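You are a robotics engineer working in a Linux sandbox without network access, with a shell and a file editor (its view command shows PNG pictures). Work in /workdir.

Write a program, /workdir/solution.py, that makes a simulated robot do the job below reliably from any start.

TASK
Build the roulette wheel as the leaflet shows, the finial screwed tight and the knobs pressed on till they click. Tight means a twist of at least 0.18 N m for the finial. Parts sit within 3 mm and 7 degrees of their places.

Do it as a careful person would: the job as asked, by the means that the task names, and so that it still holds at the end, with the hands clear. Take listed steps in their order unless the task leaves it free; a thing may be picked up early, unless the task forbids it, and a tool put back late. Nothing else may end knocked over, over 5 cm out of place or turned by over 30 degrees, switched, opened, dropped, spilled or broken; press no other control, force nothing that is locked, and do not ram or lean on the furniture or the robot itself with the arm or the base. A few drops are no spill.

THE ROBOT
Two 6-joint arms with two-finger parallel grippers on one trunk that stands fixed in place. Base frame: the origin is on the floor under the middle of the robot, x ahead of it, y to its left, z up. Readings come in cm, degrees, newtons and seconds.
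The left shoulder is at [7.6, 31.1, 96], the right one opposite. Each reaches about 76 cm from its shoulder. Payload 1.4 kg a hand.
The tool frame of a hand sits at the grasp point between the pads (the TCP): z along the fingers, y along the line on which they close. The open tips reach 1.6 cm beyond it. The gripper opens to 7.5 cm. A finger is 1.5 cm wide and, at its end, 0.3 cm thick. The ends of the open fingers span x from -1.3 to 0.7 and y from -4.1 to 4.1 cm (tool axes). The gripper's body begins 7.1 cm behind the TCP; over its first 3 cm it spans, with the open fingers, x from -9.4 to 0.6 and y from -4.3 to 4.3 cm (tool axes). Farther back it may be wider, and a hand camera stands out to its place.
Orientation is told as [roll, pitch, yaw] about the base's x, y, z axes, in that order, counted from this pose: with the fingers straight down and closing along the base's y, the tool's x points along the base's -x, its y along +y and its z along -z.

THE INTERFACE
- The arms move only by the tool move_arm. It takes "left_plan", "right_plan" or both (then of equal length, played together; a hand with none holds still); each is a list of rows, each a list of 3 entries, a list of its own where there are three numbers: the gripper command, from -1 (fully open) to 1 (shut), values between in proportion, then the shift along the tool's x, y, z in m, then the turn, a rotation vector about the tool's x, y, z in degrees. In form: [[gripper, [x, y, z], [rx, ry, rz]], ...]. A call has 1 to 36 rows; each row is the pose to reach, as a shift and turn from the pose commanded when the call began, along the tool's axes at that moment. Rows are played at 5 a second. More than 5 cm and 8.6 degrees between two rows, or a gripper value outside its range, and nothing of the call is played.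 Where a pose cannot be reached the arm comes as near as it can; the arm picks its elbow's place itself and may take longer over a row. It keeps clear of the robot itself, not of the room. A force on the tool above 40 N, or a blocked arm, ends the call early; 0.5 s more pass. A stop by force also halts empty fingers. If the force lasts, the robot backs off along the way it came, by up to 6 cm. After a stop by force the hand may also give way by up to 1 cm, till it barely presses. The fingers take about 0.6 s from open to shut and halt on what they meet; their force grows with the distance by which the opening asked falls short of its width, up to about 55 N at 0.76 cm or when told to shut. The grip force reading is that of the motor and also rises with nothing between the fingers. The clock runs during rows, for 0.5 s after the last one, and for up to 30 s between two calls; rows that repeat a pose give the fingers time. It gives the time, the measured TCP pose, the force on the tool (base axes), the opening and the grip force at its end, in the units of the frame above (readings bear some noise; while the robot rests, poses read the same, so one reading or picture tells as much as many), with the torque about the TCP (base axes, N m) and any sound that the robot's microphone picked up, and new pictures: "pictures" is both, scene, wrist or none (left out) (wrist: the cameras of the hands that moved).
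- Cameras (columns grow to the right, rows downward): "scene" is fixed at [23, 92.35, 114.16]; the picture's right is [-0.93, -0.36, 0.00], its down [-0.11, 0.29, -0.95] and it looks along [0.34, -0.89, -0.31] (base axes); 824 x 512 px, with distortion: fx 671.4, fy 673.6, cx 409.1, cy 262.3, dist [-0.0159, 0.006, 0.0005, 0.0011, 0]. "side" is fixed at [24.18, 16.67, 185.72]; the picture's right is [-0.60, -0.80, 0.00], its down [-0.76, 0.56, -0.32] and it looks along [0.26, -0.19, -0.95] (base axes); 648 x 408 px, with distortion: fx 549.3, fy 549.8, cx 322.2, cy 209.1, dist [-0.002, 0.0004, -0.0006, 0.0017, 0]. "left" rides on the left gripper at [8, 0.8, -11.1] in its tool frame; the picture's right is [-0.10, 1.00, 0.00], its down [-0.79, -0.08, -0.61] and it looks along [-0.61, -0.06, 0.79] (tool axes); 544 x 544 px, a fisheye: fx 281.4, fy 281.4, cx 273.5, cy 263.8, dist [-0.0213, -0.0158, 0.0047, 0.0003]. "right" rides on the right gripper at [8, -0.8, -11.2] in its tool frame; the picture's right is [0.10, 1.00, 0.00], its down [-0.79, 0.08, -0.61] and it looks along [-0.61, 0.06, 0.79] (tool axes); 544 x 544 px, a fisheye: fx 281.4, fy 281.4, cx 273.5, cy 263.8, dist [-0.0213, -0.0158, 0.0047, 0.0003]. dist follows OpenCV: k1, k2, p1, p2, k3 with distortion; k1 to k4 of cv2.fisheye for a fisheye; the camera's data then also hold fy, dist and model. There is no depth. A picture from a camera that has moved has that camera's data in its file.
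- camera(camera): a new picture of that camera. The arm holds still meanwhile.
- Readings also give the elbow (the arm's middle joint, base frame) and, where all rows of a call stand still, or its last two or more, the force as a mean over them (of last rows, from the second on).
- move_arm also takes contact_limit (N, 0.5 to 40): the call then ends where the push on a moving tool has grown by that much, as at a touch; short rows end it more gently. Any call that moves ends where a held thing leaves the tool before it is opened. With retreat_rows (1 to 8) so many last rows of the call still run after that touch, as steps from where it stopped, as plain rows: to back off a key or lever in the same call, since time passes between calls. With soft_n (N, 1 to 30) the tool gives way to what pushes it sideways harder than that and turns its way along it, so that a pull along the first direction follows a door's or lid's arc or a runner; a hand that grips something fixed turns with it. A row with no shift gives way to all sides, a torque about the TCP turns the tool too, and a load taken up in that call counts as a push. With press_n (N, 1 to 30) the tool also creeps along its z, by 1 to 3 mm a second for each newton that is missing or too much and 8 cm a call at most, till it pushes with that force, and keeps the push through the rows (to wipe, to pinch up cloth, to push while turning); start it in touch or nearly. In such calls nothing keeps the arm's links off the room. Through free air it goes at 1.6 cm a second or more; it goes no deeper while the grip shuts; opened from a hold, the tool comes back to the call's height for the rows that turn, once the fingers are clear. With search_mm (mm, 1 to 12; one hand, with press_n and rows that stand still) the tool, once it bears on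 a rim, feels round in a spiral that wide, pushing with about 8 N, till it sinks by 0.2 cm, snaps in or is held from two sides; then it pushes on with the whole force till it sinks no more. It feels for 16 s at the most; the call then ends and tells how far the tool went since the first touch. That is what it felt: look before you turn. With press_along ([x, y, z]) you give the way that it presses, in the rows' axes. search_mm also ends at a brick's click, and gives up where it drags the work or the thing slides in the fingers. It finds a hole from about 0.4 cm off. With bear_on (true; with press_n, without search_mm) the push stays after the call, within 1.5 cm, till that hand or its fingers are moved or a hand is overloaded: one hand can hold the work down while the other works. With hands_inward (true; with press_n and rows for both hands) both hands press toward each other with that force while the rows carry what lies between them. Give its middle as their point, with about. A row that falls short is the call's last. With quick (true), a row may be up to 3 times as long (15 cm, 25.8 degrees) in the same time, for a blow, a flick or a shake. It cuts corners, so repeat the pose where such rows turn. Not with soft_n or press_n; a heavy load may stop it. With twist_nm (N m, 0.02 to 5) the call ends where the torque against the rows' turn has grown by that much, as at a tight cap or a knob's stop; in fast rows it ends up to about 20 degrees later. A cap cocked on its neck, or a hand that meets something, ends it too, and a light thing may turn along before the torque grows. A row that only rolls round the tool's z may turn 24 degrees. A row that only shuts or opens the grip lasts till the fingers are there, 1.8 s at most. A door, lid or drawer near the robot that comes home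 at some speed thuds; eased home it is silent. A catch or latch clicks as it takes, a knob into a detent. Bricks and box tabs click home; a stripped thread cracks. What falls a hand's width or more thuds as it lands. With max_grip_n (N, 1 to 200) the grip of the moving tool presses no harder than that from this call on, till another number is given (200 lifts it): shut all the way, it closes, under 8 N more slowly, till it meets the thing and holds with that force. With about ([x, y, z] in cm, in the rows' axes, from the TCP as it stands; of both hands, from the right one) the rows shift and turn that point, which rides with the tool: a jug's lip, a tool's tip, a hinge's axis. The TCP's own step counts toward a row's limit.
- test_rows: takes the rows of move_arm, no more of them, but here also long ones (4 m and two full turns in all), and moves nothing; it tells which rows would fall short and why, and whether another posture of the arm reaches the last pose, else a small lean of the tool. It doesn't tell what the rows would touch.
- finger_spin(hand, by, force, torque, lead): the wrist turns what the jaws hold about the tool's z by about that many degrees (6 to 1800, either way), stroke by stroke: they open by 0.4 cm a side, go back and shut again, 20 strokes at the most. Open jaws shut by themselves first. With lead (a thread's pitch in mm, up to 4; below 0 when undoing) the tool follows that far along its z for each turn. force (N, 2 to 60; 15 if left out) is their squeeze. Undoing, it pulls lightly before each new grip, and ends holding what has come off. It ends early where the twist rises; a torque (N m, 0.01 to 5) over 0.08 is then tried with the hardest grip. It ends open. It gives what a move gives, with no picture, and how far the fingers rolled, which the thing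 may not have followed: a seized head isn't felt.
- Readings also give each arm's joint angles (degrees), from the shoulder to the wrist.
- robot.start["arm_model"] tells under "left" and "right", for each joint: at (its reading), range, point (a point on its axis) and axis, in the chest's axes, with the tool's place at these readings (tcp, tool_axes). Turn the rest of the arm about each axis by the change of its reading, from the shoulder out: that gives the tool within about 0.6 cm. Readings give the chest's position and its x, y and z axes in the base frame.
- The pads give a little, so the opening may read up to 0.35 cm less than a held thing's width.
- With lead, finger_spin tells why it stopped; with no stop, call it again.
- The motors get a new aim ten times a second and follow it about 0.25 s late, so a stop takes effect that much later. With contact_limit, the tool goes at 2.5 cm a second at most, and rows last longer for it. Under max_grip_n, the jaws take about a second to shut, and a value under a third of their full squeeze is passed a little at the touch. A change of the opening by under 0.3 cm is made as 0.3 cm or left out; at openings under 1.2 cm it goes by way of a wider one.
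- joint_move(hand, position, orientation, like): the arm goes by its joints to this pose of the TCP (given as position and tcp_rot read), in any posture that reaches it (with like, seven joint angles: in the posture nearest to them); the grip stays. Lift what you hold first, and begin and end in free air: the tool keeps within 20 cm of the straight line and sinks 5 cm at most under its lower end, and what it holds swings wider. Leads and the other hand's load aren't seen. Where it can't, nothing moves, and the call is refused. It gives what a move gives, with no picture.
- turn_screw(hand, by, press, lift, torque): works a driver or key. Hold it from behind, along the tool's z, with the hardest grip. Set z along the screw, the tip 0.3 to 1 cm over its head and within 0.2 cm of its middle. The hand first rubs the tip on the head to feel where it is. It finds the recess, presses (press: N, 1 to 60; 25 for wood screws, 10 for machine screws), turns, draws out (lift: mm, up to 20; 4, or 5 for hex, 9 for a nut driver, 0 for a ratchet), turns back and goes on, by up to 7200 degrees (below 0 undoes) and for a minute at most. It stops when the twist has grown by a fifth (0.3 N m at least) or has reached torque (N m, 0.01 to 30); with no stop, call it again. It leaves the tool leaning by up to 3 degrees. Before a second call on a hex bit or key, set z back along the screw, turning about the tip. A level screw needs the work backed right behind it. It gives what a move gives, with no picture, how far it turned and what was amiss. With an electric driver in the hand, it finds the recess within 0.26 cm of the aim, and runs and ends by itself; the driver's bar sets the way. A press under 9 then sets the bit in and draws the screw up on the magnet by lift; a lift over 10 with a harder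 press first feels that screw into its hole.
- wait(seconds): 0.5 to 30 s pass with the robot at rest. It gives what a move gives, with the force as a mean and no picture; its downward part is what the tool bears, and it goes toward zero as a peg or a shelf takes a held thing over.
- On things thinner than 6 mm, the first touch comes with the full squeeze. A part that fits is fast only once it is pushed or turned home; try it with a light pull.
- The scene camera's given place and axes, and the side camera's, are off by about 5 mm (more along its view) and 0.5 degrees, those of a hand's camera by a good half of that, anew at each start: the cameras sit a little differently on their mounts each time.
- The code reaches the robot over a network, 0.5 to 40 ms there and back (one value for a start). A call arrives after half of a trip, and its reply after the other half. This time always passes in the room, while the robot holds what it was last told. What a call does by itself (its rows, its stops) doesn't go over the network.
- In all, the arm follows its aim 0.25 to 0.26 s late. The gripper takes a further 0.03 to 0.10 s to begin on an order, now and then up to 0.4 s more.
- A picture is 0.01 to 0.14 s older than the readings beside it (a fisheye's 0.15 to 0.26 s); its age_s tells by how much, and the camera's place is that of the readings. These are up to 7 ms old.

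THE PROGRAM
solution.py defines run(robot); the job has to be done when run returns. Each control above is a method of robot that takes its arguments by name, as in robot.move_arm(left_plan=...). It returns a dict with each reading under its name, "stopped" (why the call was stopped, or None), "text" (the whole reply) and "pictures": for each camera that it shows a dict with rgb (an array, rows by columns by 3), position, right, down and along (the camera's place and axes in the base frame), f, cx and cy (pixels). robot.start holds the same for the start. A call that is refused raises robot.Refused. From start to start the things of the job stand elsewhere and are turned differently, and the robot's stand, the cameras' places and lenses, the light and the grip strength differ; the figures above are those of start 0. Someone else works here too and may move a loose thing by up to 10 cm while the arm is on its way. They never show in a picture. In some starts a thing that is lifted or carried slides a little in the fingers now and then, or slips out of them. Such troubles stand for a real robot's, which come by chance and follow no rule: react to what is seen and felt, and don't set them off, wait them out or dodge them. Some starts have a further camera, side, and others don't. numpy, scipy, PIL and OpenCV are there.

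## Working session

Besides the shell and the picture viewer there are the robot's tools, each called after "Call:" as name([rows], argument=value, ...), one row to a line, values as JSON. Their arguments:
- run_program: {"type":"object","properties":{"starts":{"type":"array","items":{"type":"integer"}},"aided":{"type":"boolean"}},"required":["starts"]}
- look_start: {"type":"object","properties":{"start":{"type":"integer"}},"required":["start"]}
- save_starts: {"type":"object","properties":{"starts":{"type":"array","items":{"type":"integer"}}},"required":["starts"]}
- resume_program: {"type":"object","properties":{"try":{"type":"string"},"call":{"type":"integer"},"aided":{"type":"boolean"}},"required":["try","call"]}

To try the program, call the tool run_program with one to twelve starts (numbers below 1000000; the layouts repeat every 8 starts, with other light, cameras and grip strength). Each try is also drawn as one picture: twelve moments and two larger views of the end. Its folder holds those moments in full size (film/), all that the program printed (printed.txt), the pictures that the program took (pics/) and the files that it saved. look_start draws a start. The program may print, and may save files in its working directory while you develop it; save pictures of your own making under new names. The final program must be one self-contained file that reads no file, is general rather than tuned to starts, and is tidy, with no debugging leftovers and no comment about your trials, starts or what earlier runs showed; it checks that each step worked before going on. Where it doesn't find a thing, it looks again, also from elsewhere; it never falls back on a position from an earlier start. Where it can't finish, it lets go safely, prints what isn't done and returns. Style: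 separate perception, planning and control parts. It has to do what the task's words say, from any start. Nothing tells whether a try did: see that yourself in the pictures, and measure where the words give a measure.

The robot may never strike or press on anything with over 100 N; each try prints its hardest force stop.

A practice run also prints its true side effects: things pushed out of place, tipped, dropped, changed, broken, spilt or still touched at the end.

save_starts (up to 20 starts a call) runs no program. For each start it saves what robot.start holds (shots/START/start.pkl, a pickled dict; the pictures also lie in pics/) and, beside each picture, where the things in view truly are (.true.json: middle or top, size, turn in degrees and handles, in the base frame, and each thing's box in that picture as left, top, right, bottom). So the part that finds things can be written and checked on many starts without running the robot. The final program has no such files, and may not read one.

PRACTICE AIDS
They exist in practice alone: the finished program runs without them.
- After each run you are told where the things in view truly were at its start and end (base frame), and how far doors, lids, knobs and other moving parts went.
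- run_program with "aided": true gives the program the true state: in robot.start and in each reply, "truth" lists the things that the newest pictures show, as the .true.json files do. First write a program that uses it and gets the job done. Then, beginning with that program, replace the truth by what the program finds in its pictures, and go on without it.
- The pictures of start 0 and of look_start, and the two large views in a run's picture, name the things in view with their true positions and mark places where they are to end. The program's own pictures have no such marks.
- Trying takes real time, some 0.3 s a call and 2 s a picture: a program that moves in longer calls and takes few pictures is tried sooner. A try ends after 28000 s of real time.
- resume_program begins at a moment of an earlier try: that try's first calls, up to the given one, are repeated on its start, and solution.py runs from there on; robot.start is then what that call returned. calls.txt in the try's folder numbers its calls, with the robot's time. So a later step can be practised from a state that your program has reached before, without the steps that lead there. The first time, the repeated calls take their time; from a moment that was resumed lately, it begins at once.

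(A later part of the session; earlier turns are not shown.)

```bash
cd /workdir; wc -l src/*; ls dev runs | head -150; cat dev/build.sh
```

```text
    24 src/00_head.py
   280 src/10_geometry.py
   300 src/20_models.py
   216 src/30_vision.py
   200 src/35_calibration.py
   184 src/37_table.py
   130 src/39_world.py
    86 src/40_strays.py
   150 src/50_space.py
   224 src/52_grasps.py
   179 src/53_wheel.py
    58 src/55_views.py
   154 src/60_arm.py
    98 src/70_cell.py
    69 src/75_seeker.py
   193 src/80_fitter.py
   166 src/85_turner.py
   158 src/90_job.py
  2869 total
dev:
a1.py
a2.py
a3.py
a4.py
a5.py
a6.py
ba.py
ba_finger.py
base0.py
base1.py
bl.py
bowl18.pkl
bowlfit.py
build.sh
cal18.py
camlib.py
core0.py
cross_an.py
cross_data.py
cu.py
e1.py
e2.py
ed.py
ent.py
err18.pkl
errfit.py
errfit2.py
exp.py
exp2.py
extra1.py
finger3d.py
fit_rotor.py
fit_tray.py
held_an.py
held_data.py
hull.py
kin18.pkl
kin_probe.py
lib.py
mem.py
mont.py
plate.py
plate2.py
plate_R.pkl
probe_an.py
pv.py
q1.py
q2.py
rp.py
sk.py
stiff.py
surveys.pkl
t1.py
t10.py
t11.py
t12.py
t13.py
t14.py
t15.py
t16.py
t2.py
t3.py
t4.py
t5.py
t6.py
t7.py
t8.py
t9.py
t_kin.py
t_kin2.py
t_mount.py
t_spot.py
tail.py
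v1.py
w.sh

runs:
002_start2
003_start2
004_start10
005_start2
006_start18
007_start18
008_start18
009_start19
009_start20
010_start18
011_start18
011_start24
012_start18
012_start24
013_start18
014_start18
015_start18
016_start18
017_start24
018_start18
019_start18
020_start18
021_start18
022_start18
023_start18
024_start18
025_start18
026_start18
027_start18
028_start18
029_start18
030_start18
031_start18
032_start18
033_start18
034_start18
035_start18
036_start24
037_start24
038_start104
038_start105
038_start106
038_start107
038_start108
038_start109
038_start110
038_start111
039_start104
039_start105
039_start106
040_start104
040_start105
041_start106
042_start106
043_start112
043_start113
043_start114
043_start115
043_start116
043_start117
044_start118
044_start119
044_start120
044_start121
044_start122
044_start123
044_start124
044_start125
044_start126
044_start127
044_start128
044_start129
#!/bin/bash
# usage: build.sh [extra code]   (dev build)
cd /workdir; (for f in src/*.py; do cat $f; echo; echo; done; cat dev/tail.py; echo "$1") > solution.py; python -m py_compile solution.py
```

```bash
cd /workdir; cat src/90_job*; cat src/75_seeker*
```

```text
class Job:
    """Builds the wheel in the leaflet's order, and picks up the thread again after a setback."""

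    MOST_SETBACKS, MOST_SHIFTS = 20, 10

    def __init__(self, robot):
        self.cell = Cell(robot)
        self.world, self.arms = self.cell.world, self.cell.arms
        self.fitter = Fitter(self.cell)
        self.turner, self.seeker = Turner(self.cell, self.fitter), Seeker(self.cell)
        self.setbacks = self.shifts = 0
        self.cross_seen = False

    def build(self):
        if self.world.bowl is None:
            self.cell.survey()
        trouble = None
        while self.world.still_to_fit() or not self.world.finial_tight:
            mark(self)
            try:
                if trouble:
                    trouble, cause = None, trouble
                    self.recover(cause)
                self.advance()
            except Trouble as new:
                note("TROUBLE", new, where())
                trouble, self.setbacks = new, self.setbacks + 1
                if self.setbacks > self.MOST_SETBACKS:
                    raise

    def advance(self):
        """Does the next piece of work."""
        kind = (self.world.still_to_fit() + [A_KNOB])[0]
        holder = next((arm for arm in self.arms if arm.grip), None)
        if holder:
            self.finish_carry(holder)
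        elif kind is not A_DEFLECTOR and not middle_is_handy(self.world, self.arms) and self.draw_bowl_in():
            pass
        elif kind is A_KNOB and not self.world.finial_tight:
            self.screw()
        elif kind is not A_KNOB or self.present_pin():
            self.fetch(kind)

    def fetch(self, kind):
        """Takes a loose part toward its seat, unless the bowl has to be moved or the part stood up first."""
        loose = self.world.loose(kind)
        if not loose:
            raise Missing(Thing(kind, self.world.bowl.pose), "has not been seen")
        plan = cheapest(plan_righting(self.world, self.arms, part) for part in loose if part.fallen)
        if not plan.take:
            plan = plan_carry(self.world, self.arms, kind, 0.5)
            if kind is A_DEFLECTOR and plan.cost > FAIR_COST and any(part.on for part in loose) and self.turn_slots_near():
                return
            plan = plan if plan.take else plan_carry(self.world, self.arms, kind, -0.05)
        if not plan.take:
            raise Trouble(f"no arm can bring the {kind.name} to its seat")
        note("PLAN", kind.name, plan.take.arm.side, "%.1f" % plan.cost, "lean %.0f yaws %.0f %.0f" % (hand_lean(plan.take.pose) / DEG, hand_yaw(plan.take.pose) / DEG, hand_yaw(plan.put.pose) / DEG), plan.take.thing.point[:2], plan.put.thing.point)
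        self.fitter.take(plan.take)
        self.fitter.put(plan.put)

    def finish_carry(self, arm):
        """Brings a part that is already in a hand to a seat, or else back to where it can be gripped anew."""
        grip, tries = arm.grip, arm.grip.setbacks
        grip.setbacks += 1
        seats = self.world.open_seats(grip.kind) if tries < 2 and not grip.home.fallen else []
        places = bare_places(self.world, grip.kind, [arm], arm.hand[:3, 3], 12)
        for choice in (seats, [grip.home] if grip.home.on and tries < 3 else [], places[tries % 3::3], [grip.home]):
            grasp = plan_put(self.world, arm, choice)
            if grasp:
                return self.fitter.put(grasp)
        raise Trouble(f"there is no place to put the {grip.kind.name}")

    def shift_bowl(self, awkwardness, turns):
        shift = plan_shift(self.world, self.arms, awkwardness, turns) if self.shifts < self.MOST_SHIFTS else None
        if shift:
            self.shifts += 1
            self.turner.shift_bowl(shift)
        return shift is not None

    def turn_slots_near(self):
        part = self.world.loose(A_DEFLECTOR)[0]
        arm = min(self.arms, key=lambda arm: length(part.root.point - arm.model.base))
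        return self.shift_bowl(slots_awkwardness(arm, self.world.open_seats(A_DEFLECTOR)), np.arange(-60, 61, 15) * DEG)

    def draw_bowl_in(self):
        parts = [thing.point for thing in self.world.loose(A_KNOB)] or [self.world.bowl.point]
        worker = min(self.arms, key=lambda arm: length(np.mean(parts + [self.world.bowl.point] * 4, axis=0) - arm.model.base))
        return self.shift_bowl(middle_awkwardness(worker), np.array([0, -15, 15]) * DEG)

    def screw(self):
        finial, self.cross_seen = self.world.fitted(A_FINIAL)[0], False
        if finial.place[2, 3] > FINIAL_TIGHT + 0.01:
            self.turner.run_down(finial)
        else:
            self.turner.tighten(finial)

    def present_pin(self):
        """Gives True once the cross has been seen with an empty pin where a hand can press hard enough."""
        if not self.cross_seen:
            self.turner.find_cross()
            self.cross_seen = True
        angle = plan_spin(self.world, self.arms)
        if angle:
            self.cross_seen = False
            self.turner.spin(self.world.fitted(A_FINIAL)[0], angle)
        return not angle

    def back_off(self):
        """Takes both hands off the work; a part that is held stays held."""
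        for arm in sorted(self.arms, key=lambda arm: -arm.hand[2, 3]):
            if not arm.parked:
                arm.relax()
                if not arm.grip and arm.opening == 0 and arm.gap > 0.3:
                    arm.set_grip(arm.gap + 1.5)
                self.cell.rise(arm, 4)

    def recover(self, trouble):
        """Brings what is known up to date after a setback."""
        self.back_off()
        self.cross_seen = False
        if not isinstance(trouble, Missing):
            return
        thing = trouble.thing
        if thing.root is self.world.bowl:
            self.cell.seek_bowl()
        elif thing.kind is A_TRAY:
            self.seeker.take_stock()
        else:
            self.world.things = [other for other in self.world.things if other is not thing]
            self.seeker.find(thing.kind, thing.point)

    def stand_down(self):
        """Puts down what is held and takes the hands clear."""
        for arm in self.arms:
            for _ in range(2):
                try:
                    if arm.grip:
                        arm.grip.setbacks = 2
                        self.finish_carry(arm)
                    self.cell.park(arm)
                except Trouble:
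                    with suppress(Trouble):
                        self.back_off()

    def left_undone(self):
        undone = [kind.name for kind in self.world.still_to_fit()]
        return undone + ["tightening the finial"] * (not self.world.finial_tight)


def run(robot):
    job = Job(robot)
    try:
        job.build()
    except Trouble as trouble:
        print(f"Stopped, as {trouble}. Not done: {', '.join(job.left_undone())}.")
    else:
        print("The wheel is built.")
    job.stand_down()
class Seeker:
    """Finds a part that has fallen or been moved, however it lies, and lists it again."""

    def __init__(self, cell):
        self.cell, self.world = cell, cell.world

    def views(self, point, poses_for, floor=0.0):
        """Views from the poses that a function gives for an arm's space; the nearer arm is asked first."""
        views = []
        for arm in sorted(self.cell.arms, key=lambda arm: length(point - arm.model.base)):
            if len(views) < 2:
                poses = poses_for(Space(self.world, arm, floor=floor))
                views += [shot.view() for shot in self.cell.shots_from(arm, poses, floor, openings=[OPEN])]
        return views

    def close_views(self, thing):
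        return self.views(thing.point, lambda space: close_poses(space, thing, 3))

    def examine(self, kind, spot):
        """Looks closely at a spot; gives True if the part is there."""
        world = self.world
        homes = [home for home in world.homes(kind) if apart(home.pose, frame(spot)) < 1.5]
        guess = homes[0] if homes else Thing(kind, frame(spot))
        views = self.close_views(guess)
        if not views:
            return False
        keep_dev(world, views, spot, kind)
        if homes and is_at_home(world, views, guess):
            part = Thing(kind, guess.pose) if kind is A_KNOB else guess
        else:
            part = fit_stray(world, views, kind, spot)
        if part:
            world.things = [part] + [thing for thing in world.things
                                     if thing.kind is not A_STRANGER or apart(thing.pose, part.pose) > 3]
        return part is not None

    def search_round(self, kind, point):
        """Looks first in a seat that is close to a point, and then at whatever stands out round about."""
        spots = [home.point for home in self.world.homes(kind) if apart(home.pose, frame(point)) < 2]
        if any(self.examine(kind, spot) for spot in spots):
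            return True
        middle = frame((max(point[0], 28), point[1], self.world.height))
        views = self.views(point, lambda space: calibration_poses(space, middle, 4), floor=6)
        ground = Ground(self.world, point)
        spots = ground.spots(views)[:3]
        keep_dev(self.world, views, point, kind)
        return any(self.examine(kind, spot) for spot in spots)

    def take_stock(self):
        shots = self.cell.overview()
        self.cell.find_bowl(shots)
        self.world.take_stock(shots)

    def find(self, kind, point):
        """Seeks a part round the point where it was last, then all over the table, and then in the bowl."""
        world = self.world
        if kind in (A_ROTOR, A_CROSS) and apart(frame(point), world.bowl.pose) > 15:
            self.take_stock()
            if world.loose(kind):
                return
        if self.search_round(kind, point):
            return
        self.take_stock()
        if len(world.loose(kind)) >= world.still_to_fit().count(kind):
            return
        if any(self.examine(kind, stranger.point) for stranger in world.loose(A_STRANGER)):
            return
        if not any(self.search_round(kind, thing.point) for thing in [world.bowl] + world.loose(A_TRAY)):
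            raise Trouble(f"the {kind.name} is nowhere to be seen")
```

```bash
cd /workdir; cat src/00_head* src/10_geo* src/20_models*
```

```text
"""Builds the roulette wheel with two arms, guided by the hand cameras.

Lengths are in cm and angles in radians; a pose is a 4 x 4 matrix in the base frame.
The file has five parts: geometry, models, perception, planning and control.
"""
import itertools
import math
from contextlib import suppress
from dataclasses import dataclass, field
from functools import cached_property, lru_cache

import cv2
import numpy as np
from scipy.optimize import linear_sum_assignment
from scipy.spatial import ConvexHull
from scipy.spatial.transform import Rotation

DEG = math.pi / 180
SIDES = ("left", "right")
AHEAD, UP = np.array([1.0, 0.0, 0.0]), np.array([0.0, 0.0, 1.0])


class Trouble(Exception):
    """A step cannot be done as things stand."""
# ======================================================================================
# Geometry
# ======================================================================================

def rot_x(angle):
    c, s = math.cos(angle), math.sin(angle)
    return np.array([[1, 0, 0], [0, c, -s], [0, s, c]])


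def rot_y(angle):
    c, s = math.cos(angle), math.sin(angle)
    return np.array([[c, 0, s], [0, 1, 0], [-s, 0, c]])


def rot_z(angle):
    c, s = math.cos(angle), math.sin(angle)
    return np.array([[c, -s, 0], [s, c, 0], [0, 0, 1]])


def rotation(vector):
    return cv2.Rodrigues(np.asarray(vector, float))[0]


def rotation_vector(matrix):
    cosine = (np.trace(matrix) - 1) / 2
    if cosine < -0.9:
        return Rotation.from_matrix(matrix).as_rotvec()
    axis = np.array([matrix[2, 1] - matrix[1, 2], matrix[0, 2] - matrix[2, 0], matrix[1, 0] - matrix[0, 1]]) / 2
    sine = math.sqrt(axis @ axis)
    return axis * (math.atan2(sine, cosine) / sine) if sine > 1e-12 else axis


def frame(place=(0, 0, 0), axes=None):
    pose = np.eye(4)
    pose[:3, 3] = place
    if axes is not None:
        pose[:3, :3] = axes
    return pose


def upright(place, yaw=0.0):
    return frame(place, rot_z(yaw))


def inverse(pose):
    return frame(-pose[:3, 3] @ pose[:3, :3], pose[:3, :3].T)


def carry(pose, points):
    """Takes points from the pose's own axes to the outer ones."""
    return np.asarray(points) @ pose[:3, :3].T + pose[:3, 3]


def localise(pose, points):
    """Takes points from the outer axes to the pose's own."""
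    return (np.asarray(points) - pose[:3, 3]) @ pose[:3, :3]


def nudged(pose, step):
    """Shifts a pose by step[:3] and turns it about its origin by step[3:], in the outer axes."""
    return frame(pose[:3, 3] + step[:3], rotation(step[3:]) @ pose[:3, :3])


def step_between(start, end):
    return np.concatenate([end[:3, 3] - start[:3, 3], rotation_vector(end[:3, :3] @ start[:3, :3].T)])


def shifted(pose, shift):
    return frame(pose[:3, 3] + shift, pose[:3, :3])


def raised(pose, height):
    return shifted(pose, height * UP)


def swung(pose, centre, angle):
    """Turns a pose about the vertical through a point."""
    return upright(centre, angle) @ shifted(pose, -np.asarray(centre))


def yaw_of(pose):
    return math.atan2(pose[1, 0] - pose[0, 1], pose[0, 0] + pose[1, 1])


def tilt_of(pose):
    return math.acos(min(1.0, max(-1.0, pose[2, 2])))


def wrapped(angle, period=2 * math.pi):
    return (angle + period / 2) % period - period / 2


def heading(vector):
    return math.atan2(vector[1], vector[0])


def direction(angle):
    return np.array([math.cos(angle), math.sin(angle), 0.0])


def length(vector):
    return float(np.linalg.norm(vector))


def unit(vectors):
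    return vectors / (np.linalg.norm(vectors, axis=-1, keepdims=True) + 1e-12)


def apart(first, second):
    """The level distance between two poses."""
    return length(first[:2, 3] - second[:2, 3])


def spread(shift, height, tilt, yaw):
    """The covariance of a pose that is known to within these amounts."""
    return np.diag(np.square([shift, shift, height, tilt, tilt, yaw]))


def spread_in(axes, deviations):
    """The covariance of a pose from its six deviations along and about the given axes."""
    both = np.kron(np.eye(2), axes)
    return both @ np.diag(np.square(deviations)) @ both.T


# ---- solids --------------------------------------------------------------------------
# A solid tells how far points are from it and which lines of sight it cuts, and it gives
# the edges seen from an eye as rows of (point, tangent, colour step across the edge).
# Its lumps are sets of points whose hulls together make up its silhouette, less what
# shows through both ends of its bore.

ANY_STEP = (0, 0, 0)


def edge_rows(points, tangents, step=ANY_STEP):
    rows = np.empty((len(points), 9))
    rows[:, :3], rows[:, 3:6], rows[:, 6:] = points, tangents, step
    return rows


def line_edge(start, end, spacing, step=ANY_STEP):
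    start, end = np.asarray(start, float), np.asarray(end, float)
    count = max(1, round(length(end - start) / spacing) - 1)
    along = np.arange(1, count + 1)[:, None] / (count + 1)
    return edge_rows(start + along * (end - start), unit(end - start), step)


def ring_edge(radius, height, spacing, step=ANY_STEP):
    angles = np.linspace(0, 2 * math.pi, int(np.clip(2 * math.pi * radius / spacing, 8, 140)), endpoint=False)
    c, s = np.cos(angles), np.sin(angles)
    return edge_rows(np.c_[radius * c, radius * s, height + 0 * c], np.c_[-s, c, 0 * c], step)


class Lathe:
    """A solid of revolution. Its outline of (radius, height) runs outward along the bottom.

    rings are the corners of the outline that show as edges, limbs those that show only against
    the background, and flanks the stretches that do so.
    """

    def __init__(self, outline, rings=(), flanks=(), limbs=()):
        self.outline = np.array(outline, float)
        self.rings, self.flanks, self.limbs = rings, flanks, limbs
        self.radius, self.top = self.outline.max(axis=0)
        self.bottom = self.outline[:, 1].min()
        self.cell = 0.02 if self.radius < 4 else 0.04
        self.corners = np.vstack([ring_edge(radius, height, 1.5)[:, :3] for radius, height in self.outline])
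        self.lumps = [np.vstack([ring_edge(radius, height, 0.3 + radius / 8)[:, :3] for radius, height in pair])
                      for pair in zip(self.outline, self.outline[1:]) if pair[1][1] > pair[0][1]]
        self.bore = [ring_edge(radius, height, 0.2)[:, :3] for radius, height in self.outline[[0, -1]] if radius]

    @cached_property
    def grid(self):
        corners = np.round(((self.outline - (0, self.bottom - 1)) / self.cell) * 16).astype(np.int32)
        solid = np.zeros(corners.max(axis=0)[::-1] // 16 + round(1 / self.cell), np.uint8)
        cv2.fillPoly(solid, [corners], 1, shift=4)
        outside, inside = (cv2.distanceTransform(part, cv2.DIST_L2, 0) for part in (1 - solid, solid))
        return (outside - np.maximum(inside - 1, 0)) * self.cell

    def distance(self, points):
        rows, columns = self.grid.shape
        column = np.hypot(points[..., 0], points[..., 1]) / self.cell
        row = (points[..., 2] - self.bottom + 1) / self.cell
        near_column, near_row = np.minimum(column, columns - 1), np.clip(row, 0, rows - 1)
        near = self.grid[(near_row + 0.5).astype(int), (near_column + 0.5).astype(int)]
        beyond = np.hypot(column - near_column, row - near_row) * self.cell
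        return np.where(beyond > 0, np.maximum(np.hypot(near, beyond), beyond + 0.98), near)

    def cuts(self, points, eye, margin):
        rays = eye - points
        far = np.linalg.norm(rays, axis=1)
        rays /= far[:, None]
        half = (self.top - self.bottom) / 2
        offset = points - (0, 0, self.bottom + half)
        middle = -(offset * rays).sum(axis=1)
        chord = np.sqrt(np.maximum(middle ** 2 - (offset ** 2).sum(axis=1) + self.radius ** 2 + half ** 2 + 0.3, 0))
        travelled, far = np.maximum(middle - chord, 0.12), np.minimum(far, middle + chord)
        cut = np.zeros(len(points), bool)
        live = np.flatnonzero(travelled < far)
        for _ in range(40):
            if not len(live):
                break
            free = self.distance(points[live] + travelled[live, None] * rays[live]) - margin
            cut[live] = free < 0
            travelled[live] += np.maximum(free, 0.1)
            live = live[(free >= 0) & (travelled[live] < far[live])]
        return cut

    def edges(self, eye, spacing):
        found = [ring_edge(*self.outline[index], spacing) for index in self.rings]
        for index in self.limbs:
            rows = ring_edge(*self.outline[index], spacing)
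            out = unit(rows[:, :2]) @ eye[:2] - self.outline[index, 0]
            facing = [rise * out > run * (eye[2] - rows[:, 2])
                      for run, rise in np.diff(self.outline[index - 1:index + 2], axis=0)]
            found.append(rows[facing[0] != facing[1]])
        for index in self.flanks:
            (low_r, low_z), (high_r, high_z) = self.outline[index:index + 2]
            cosine = (low_r + (high_r - low_r) * (eye[2] - low_z) / (high_z - low_z)) / (length(eye[:2]) + 1e-9)
            if abs(cosine) < 0.9:
                for side in (-1, 1):
                    out = direction(heading(eye) + side * math.acos(cosine))
                    found.append(line_edge(low_r * out + low_z * UP, high_r * out + high_z * UP, spacing))
        return found


class Convex:
    """The hull of some corners; lines are the pairs of corners that show as edges."""

    def __init__(self, corners, lines=()):
        self.corners, self.lines = np.array(corners, float), lines
        self.planes = np.unique(ConvexHull(self.corners).equations.round(6), axis=0)
        self.box, self.lumps, self.bore = (self.corners.min(axis=0), self.corners.max(axis=0)), [self.corners], []

    def distance(self, points):
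        beyond = np.linalg.norm(points - np.clip(points, *self.box), axis=-1)
        faces = (points @ self.planes[:, :3].T + self.planes[:, 3]).max(axis=-1)
        return np.where(faces > 0, np.maximum(faces, beyond), faces)

    def cuts(self, points, eye, margin):
        here = points @ self.planes[:, :3].T + self.planes[:, 3] - margin
        there = self.planes[:, :3] @ eye + self.planes[:, 3] - margin
        crossing = here / (here - there + 1e-12)
        enter = np.where(here > 0, np.where(there > 0, np.inf, crossing), 0).max(axis=1)
        leave = np.where((here <= 0) & (there > 0), crossing, 1).min(axis=1)
        return enter < leave

    def edges(self, eye, spacing):
        return [line_edge(self.corners[a], self.corners[b], spacing) for a, b in self.lines]


def box(xs, ys, zs, lines=()):
    return Convex(list(itertools.product(xs, ys, zs)), lines)


class Shape:
    """A thing made of placed solids; marks(spacing) gives further edges on its surface."""

    def __init__(self, solids, marks=None):
        self.solids = [item if isinstance(item, tuple) else (item, np.eye(4)) for item in solids]
        self.marks = marks
        self.corners = np.vstack([carry(place, solid.corners) for solid, place in self.solids])
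        self.lumps = [carry(place, lump) for solid, place in self.solids for lump in solid.lumps]
        self.bore = self.solids[0][0].bore
        self.extent = np.linalg.norm(self.corners, axis=1).max()

    def distance(self, points):
        return np.min([solid.distance(localise(place, points)) for solid, place in self.solids], axis=0)

    def cuts(self, points, eye, margin):
        return np.any([solid.cuts(localise(place, points), localise(place, eye), margin)
                       for solid, place in self.solids], axis=0)

    def edges(self, eye, spacing):
        """The edges that the shape itself does not hide from the eye."""
        found = list(self.marks(spacing)) if self.marks else []
        for solid, place in self.solids:
            for rows in solid.edges(localise(place, eye), spacing):
                found.append(edge_rows(carry(place, rows[:, :3]), rows[:, 3:6] @ place[:3, :3].T, rows[:, 6:]))
        rows = np.vstack(found)
        return rows[~self.cuts(rows[:, :3], eye, -0.015)]
# ======================================================================================
# Models of the parts and of the robot. A part's origin is the middle of its underside.
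# ======================================================================================

SLOT_RADIUS, SLOT_HEIGHT = 11.0, 3.93
SLOTS = [upright(SLOT_RADIUS * direction(k * 45 * DEG) + SLOT_HEIGHT * UP, (45 * k + 90 * (1 - k % 2)) * DEG)
         for k in range(8)]
DEFLECTOR_SEATS = tuple(raised(slot, -0.93) for slot in SLOTS)
PINS = [4.55 * direction(k * 90 * DEG) for k in range(4)]
KNOB_SEATS = tuple(upright(pin + 0.5 * UP) for pin in PINS)


def rectangle_edges(place, half_length, half_width, spacing, step=ANY_STEP):
    corners = carry(place, np.array([[1, 1, 0], [-1, 1, 0], [-1, -1, 0], [1, -1, 0]]) * (half_length, half_width, 0))
    return [line_edge(a, b, spacing, step) for a, b in zip(corners, np.roll(corners, -1, axis=0))]


def bowl_rings(spacing):
    return [ring_edge(9.37, 3.58, spacing, (1, 0, 0.5)), ring_edge(12.66, 4.03, spacing, (-1, 0, -1)),
            ring_edge(14.18, 5.71, 2 * spacing, (1, 0, 1)), ring_edge(14.71, 5.71, 2 * spacing, (-1, 0, -1))]


def bowl_slots(spacing):
    return [edge for slot in SLOTS for edge in
            rectangle_edges(raised(slot, 0.04), 0.6, 0.3, min(spacing, 0.2), (1, 0, 0))
            + rectangle_edges(raised(slot, 0.04), 0.95, 0.61, min(spacing, 0.3))]


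BOWL_BODY = Lathe([(0, 0), (15.15, 0), (15.15, 5.3), (14.8, 5.65), (14.0, 5.65), (12.7, 3.98), (9.4, 3.54),
                   (9.4, 1.1), (0.6, 1.1), (0.6, 4.0), (0.4, 4.3), (0, 4.3)])
BOWL = Shape([BOWL_BODY], bowl_rings)

DEFLECTOR = Shape([
    Convex([(x, y, z) for z in (0.89, 1.57) for x, y in
            ((1.3, 0), (0.45, 0.6), (-0.45, 0.6), (-1.3, 0), (-0.45, -0.6), (0.45, -0.6))]
           + [(0.4, 0, 1.95), (-0.4, 0, 1.95)],
           [(6, 7), (7, 8), (8, 9), (9, 10), (10, 11), (11, 6), (12, 13), (12, 6), (12, 7), (12, 11),
            (13, 8), (13, 9), (13, 10)]),
    box((-0.55, 0.55), (-0.25, 0.25), (0, 0.9))])

BEARING = Shape([Lathe([(0.64, 0), (1.6, 0), (1.6, 1.0), (0.64, 1.0)], rings=(1, 2, 3), flanks=(1,))],
                lambda spacing: [ring_edge(1.35, 1.01, spacing, (0, 0, 1)), ring_edge(0.94, 1.01, spacing, (0, 0, -1))])

ROTOR = Shape([Lathe([(0, 0), (9.05, 0), (9.05, 1.3), (5.48, 1.52), (1.53, 2.58), (1.53, 4.37), (0.35, 4.37),
                      (0.35, 9.15), (0.39, 9.15), (0.39, 9.97), (0.28, 10.1), (0, 10.1)],
                     rings=(2, 4, 5, 10), flanks=(4, 6, 8))],
              lambda spacing: [ring_edge(5.48, 1.53, spacing, (-1, 0, -1))])

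TURRET = Shape([Lathe([(0.42, 0), (1.6, 0), (1.6, 0.35), (1.18, 0.66), (0.96, 2.8), (1.2, 3.0), (1.2, 3.4), (0.42, 3.4)],
                      rings=(1, 2, 3, 6, 7), flanks=(3, 5))])

CROSS = Shape([Lathe([(0.51, 0), (1.2, 0), (1.2, 1.17), (0.51, 1.17)], rings=(1, 2, 3), flanks=(1,))]
              + [(solid, upright(pin, heading(pin))) for pin in PINS for solid in (
                  box((-3.4, -0.55), (-0.265, 0.265), (0.03, 0.49), [(1, 5), (3, 7), (0, 4), (2, 6)]),
                  Lathe([(0, 0), (0.565, 0), (0.565, 0.5), (0.21, 0.5), (0.21, 1.33), (0, 1.33)],
                        rings=(1, 2, 4), flanks=(3,)))])

FINIAL = Shape([Lathe([(0, 0), (1.3, 0), (1.3, 1.36), (0.3, 2.15), (0.57, 2.76), (0.18, 3.4), (0, 3.4)],
                      rings=(1, 2, 5), flanks=(1, 2, 4), limbs=(4,))])

KNOB = Shape([Lathe([(0, 0), (0.745, 0), (0.75, 1.11), (0.665, 1.5), (0.36, 1.8), (0, 1.8)],
                    rings=(1,), flanks=(1, 2, 3), limbs=(2, 3, 4))])

TRAY_HOLES = [upright((x, y, 1.0)) for x in (-6.9, -2.3, 2.3, 6.9) for y in (-2.5, 2.5)]
TRAY = Shape([box((-8.8, 8.8), (-4.2, 4.2), (0, 1.59), [(1, 3), (3, 7), (7, 5), (5, 1), (0, 2), (2, 6), (6, 4), (4, 0)])])
OVERSIZE = Shape([Lathe([(0, 0), (2.6, 0), (2.6, 3.4), (0, 3.4)])])


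@lru_cache(maxsize=32)
def bowl_shapes(filled):
    """The bowl with deflectors in the numbered slots: without its rings, and with them."""
    solids = [BOWL_BODY] + [(DEFLECTOR.solids[0][0], DEFLECTOR_SEATS[slot]) for slot in filled]
    return Shape(solids, bowl_slots), Shape(solids, lambda spacing: bowl_rings(spacing) + bowl_slots(spacing))


@lru_cache(maxsize=8)
def cross_with_knobs(pins):
    return Shape(CROSS.solids + [(KNOB.solids[0][0], KNOB_SEATS[pin]) for pin in pins])


@dataclass(eq=False)
class Kind:
    """A kind of part, how it is gripped, and where it belongs.

    It is gripped across width, with the finger tips at tip_height over its origin; the opening then
    reads gap. Its seats count from a part of the kind base, and it first meets that part entry above them.
    Its weight is in N. Once fallen, it lies turned by one of its falls and is gripped at the height waist.
    """
    name: str
    shape: Shape
    width: float = 0.0
    gap: float = 0.0
    tip_height: float = 0.0
    base: "Kind" = None
    seats: tuple = ()
    entry: float = 0.0
    weight: float = 0.0
    falls: tuple = ()
    waist: float = 0.0

    @property
    def opening(self):
        return self.width + 1.4

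    @property
    def height(self):
        return self.shape.corners[:, 2].max()

    def resting(self, point, axes):
        """Its pose when, turned to some axes, it rests on a level surface with its waist over a point."""
        return frame(point - axes[:, 2] * (self.waist, self.waist, 0) - (self.shape.corners @ axes[2]).min() * UP, axes)


def on_axis(height):
    return (upright(height * UP),)


def rolled(*angles):
    return tuple(rot_x(angle * DEG) for angle in angles)


A_BOWL, A_TRAY, A_STRANGER = Kind("bowl", BOWL), Kind("tray", TRAY), Kind("stranger", TURRET)
A_DEFLECTOR = Kind("deflector", DEFLECTOR, 1.2, 1.07, 1.07, A_BOWL, DEFLECTOR_SEATS, 0.93, 0.1,
                   (*rolled(90, 148, 69), rot_y(50 * DEG)), 1.23)
A_BEARING = Kind("bearing", BEARING, 3.2, 2.87, 0.2, A_BOWL, on_axis(1.0), 3.3, 0.4, rolled(90), 0.9)
A_ROTOR = Kind("rotor", ROTOR, 0.7, 0.7, 6.3, A_BOWL, on_axis(2.0), 2.3, 4.35)
A_TURRET = Kind("turret", TURRET, 2.4, 2.06, 1.2, A_ROTOR, on_axis(4.4), 5.7, 0.9, rolled(98, 180), 3.0)
A_CROSS = Kind("cross", CROSS, 2.4, 2.15, 0.25, A_ROTOR, on_axis(7.8), 2.3, 0.7)
A_FINIAL = Kind("finial", FINIAL, 2.6, 2.45, 0.3, A_ROTOR, on_axis(9.7), 0.4, 0.55, rolled(90), 0.9)
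A_KNOB = Kind("knob", KNOB, 1.5, 1.39, 0.3, A_CROSS, KNOB_SEATS, 0.83, 0.1, rolled(90), 0.85)
LEAFLET_ORDER = (A_DEFLECTOR, A_BEARING, A_ROTOR, A_TURRET, A_CROSS, A_FINIAL, A_KNOB)
SMALL_KINDS = (A_BEARING, A_TURRET, A_FINIAL, A_KNOB)

FINIAL_TIGHT, THREAD_PITCH = 9.0, 0.125
ROTOR_PIVOT, ROTOR_PLAY = 1.6, 4.4 * DEG


@dataclass(eq=False)
class Thing:
    """A thing, or a seat for one. Its place counts from the thing that it is on, if any."""
    kind: Kind
    place: np.ndarray
    on: "Thing" = None

    @property
    def pose(self):
        return self.place if self.on is None else self.on.pose @ self.place

    @property
    def point(self):
        return self.pose[:3, 3]

    @property
    def root(self):
        return self if self.on is None else self.on.root

    @property
    def fallen(self):
        return tilt_of(self.place) > 3 * DEG

    @property
    def underside(self):
        return carry(self.pose, self.kind.shape.corners)[:, 2].min()

    def found_at(self, pose):
        """Takes over a measured pose; what the thing is on shifts with it."""
        if self.fallen:
            self.place = pose
        else:
            self.root.place = shifted(self.root.place, pose[:3, 3] - self.point)
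            self.place = swung(self.place, self.place[:3, 3], yaw_of(pose) - yaw_of(self.pose))


# ---- the hand, in the tool's axes ------------------------------------------------------

OPEN, FINGER_FRONT, FINGER_TIP = 7.5, 0.55, 1.65
FINGER_BACK = [(0.334, 1.37), (0.555, 0.17), (0.73, -0.93), (1.027, -1.73), (1.53, -2.93), (2.19, -4.53)]


def finger_slant(z):
    return -0.58 - 0.89 * (FINGER_TIP - z)


def finger_piece(side, sections):
    return Convex([(x, side * y, z) for z, thickness in sections
                   for x in (FINGER_FRONT, finger_slant(z)) for y in (0.03, 0.03 + thickness)])


FINGER_PIECES = [(side, finger_piece(side, sections)) for side in (-1, 1)
                 for sections in ([(FINGER_TIP, 0.3), (-0.8, 0.735)], [(-0.8, 0.735), (-6.5, 3.0)])]


def fingers(gap):
    return Shape([(piece, frame((0, side * gap / 2, 0))) for side, piece in FINGER_PIECES])


class FingerLines:
    """The outline of the open fingers as their own camera sees it."""

    def __init__(self, gap):
        self.gap = gap

    def edges(self, eye, spacing):
        found = []
        for side in (-1, 1):
            back = [(FINGER_FRONT + 0.02, y, z) for y, z in FINGER_BACK]
            lines = [(a, b, spacing) for a, b in zip(back, back[1:])]
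            lines += [((-1.24, 0.06, 1.27), (-3.36, 0.06, -1.83), spacing),
                      ((FINGER_FRONT, 0.06, 0.9), (FINGER_FRONT, 0.06, -4.1), spacing),
                      ((FINGER_FRONT, 0.08, FINGER_TIP), (FINGER_FRONT, 0.28, FINGER_TIP), 0.05)]
            for *ends, pace in lines:
                found.append(line_edge(*(np.add(ends, (0, self.gap / 2, 0)) * (1, side, 1)), pace))
        return np.vstack(found)


@lru_cache(maxsize=64)
def hand_balls(gap):
    """Balls (x, y, z, radius) that cover the hand, its camera and the camera's bracket."""
    balls = [(x, side * (gap / 2 + y), z, 0.03 + 0.06 * (FINGER_TIP - z))
             for thickness, z in [(0.3, FINGER_TIP), (0.43, 0.9), *FINGER_BACK[1:], (2.15, -6.5)]
             for x in np.linspace(finger_slant(z), FINGER_FRONT, 3 if z > -2 else 5)
             for y in ((0.1, thickness) if z > -1 else (thickness,)) for side in (-1, 1)]
    balls += [(x, y, -8.6, 2.0) for x in (-8.2, -5.6, -3.0, -0.6) for y in (-3.0, 0, 3.0)]
    balls += [(8, y, -11.1, 1.9) for y in (-0.8, 0.8)]
    return np.array(balls + [(5, 0, -13, 2), (1.5, 0, -14, 2), (-4.4, 0, -12, 3.6), (-4.4, 0, -16.6, 4.2)])


# ---- the arm ---------------------------------------------------------------------------

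UPPER_ARM, FOREARM, WRIST_LINK = 26.4, np.array([24.5, 0.0, 6.0]), 7.4
SHOULDER_OUT, HAND_OFFSET = 2.0, np.array([4.4, 0.0, 16.63])
FLANGE_TO_TOOL = np.array([[0.0, 0, 1], [0, 1, 0], [-1, 0, 0]])
HAND_DOWN = np.diag([-1.0, 1, -1])
JOINT_LOW = np.array([-140, -86, -70, -86, -86, -116]) * DEG
JOINT_HIGH = np.array([140, 116, 83, 86, 86, 116]) * DEG
STIFFNESS, MOST_GIVE = np.array([80, 80, 80, 10, 10, 10.0]), 8.0
PLATE = Shape([box((-8, 16), (-42, 42), (79, 85.2))])
PLATE_IN_SIGHT = (Shape([box((-8, 15.8), (-42, 42), (80, 86.3))]), np.eye(4), 0.45)


def hand_axes(yaw, lean=0.0):
    """Fingers down and closing across the yaw, their tips leaning out along it."""
    return rot_z(yaw) @ rot_y(-lean) @ HAND_DOWN


def hand_yaw(pose):
    return heading(pose[:3, 1]) - math.pi / 2


def hand_lean(pose):
    return math.atan2(pose[:3, 2] @ direction(hand_yaw(pose)), -pose[2, 2])


def plate_gap(reading):
    """How far the robot takes a hand to be from its shoulder plate; it reckons with open fingers."""
    balls = hand_balls(OPEN)
    return (PLATE.distance(carry(reading, balls[:, :3])) - balls[:, 3]).min() if reading[0, 3] < 34 else np.inf


def arm_points(base, joints):
    """The shoulder, elbow, pitch joint and wrist, and the tool's axes."""
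    swing = rot_z(joints[0])
    shoulder = base + swing[:, 0] * SHOULDER_OUT
    elbow = shoulder + swing @ rot_y(joints[1])[:, 2] * UPPER_ARM
    pitch = elbow + swing @ rot_y(joints[1] + joints[2]) @ FOREARM
    axes = swing @ rot_y(joints[1] + joints[2] + joints[3])
    wrist = pitch + axes[:, 0] * WRIST_LINK
    return shoulder, elbow, pitch, wrist, axes @ rot_z(joints[4]) @ rot_x(joints[5]) @ FLANGE_TO_TOOL


def tool_pose(base, joints):
    *_, wrist, axes = arm_points(base, joints)
    return frame(wrist + axes @ HAND_OFFSET, axes)


def joints_for(base, pose):
    """The joint angles, elbow up, that put the tool at a pose; None if it is too far."""
    wrist = pose[:3, 3] - pose[:3, :3] @ HAND_OFFSET - base
    swing = heading(wrist)
    axes = rot_z(-swing) @ pose[:3, :3] @ FLANGE_TO_TOOL.T
    pitch = math.atan2(-axes[2, 0], axes[0, 0])
    out = math.hypot(wrist[0], wrist[1]) - SHOULDER_OUT - WRIST_LINK * math.cos(pitch)
    up = wrist[2] + WRIST_LINK * math.sin(pitch)
    forearm = math.hypot(FOREARM[0], FOREARM[2])
    cosine = (out ** 2 + up ** 2 - UPPER_ARM ** 2 - forearm ** 2) / (2 * UPPER_ARM * forearm)
    if abs(cosine) > 1:
        return None
    bend = math.acos(cosine)
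    shoulder = math.atan2(out, up) - math.atan2(forearm * math.sin(bend), UPPER_ARM + forearm * cosine)
    elbow = bend - math.atan2(FOREARM[0], FOREARM[2])
    return np.array([swing, shoulder, elbow, pitch - shoulder - elbow,
                     math.asin(min(1.0, max(-1.0, axes[1, 0]))), math.atan2(-axes[1, 2], axes[1, 1])])


def arm_balls(base, joints):
    """Balls that cover the forearm and the wrist with its motor."""
    _, elbow, pitch, wrist, _ = arm_points(base, joints)
    outward = (rot_z(joints[0]) @ rot_y(joints[1:4].sum()))[:, 2]
    centres = [*np.linspace(elbow, pitch, 6), wrist + 3.5 * outward, wrist + 7 * outward]
    return np.c_[centres, [4.5] * 6 + [4, 4]]
```

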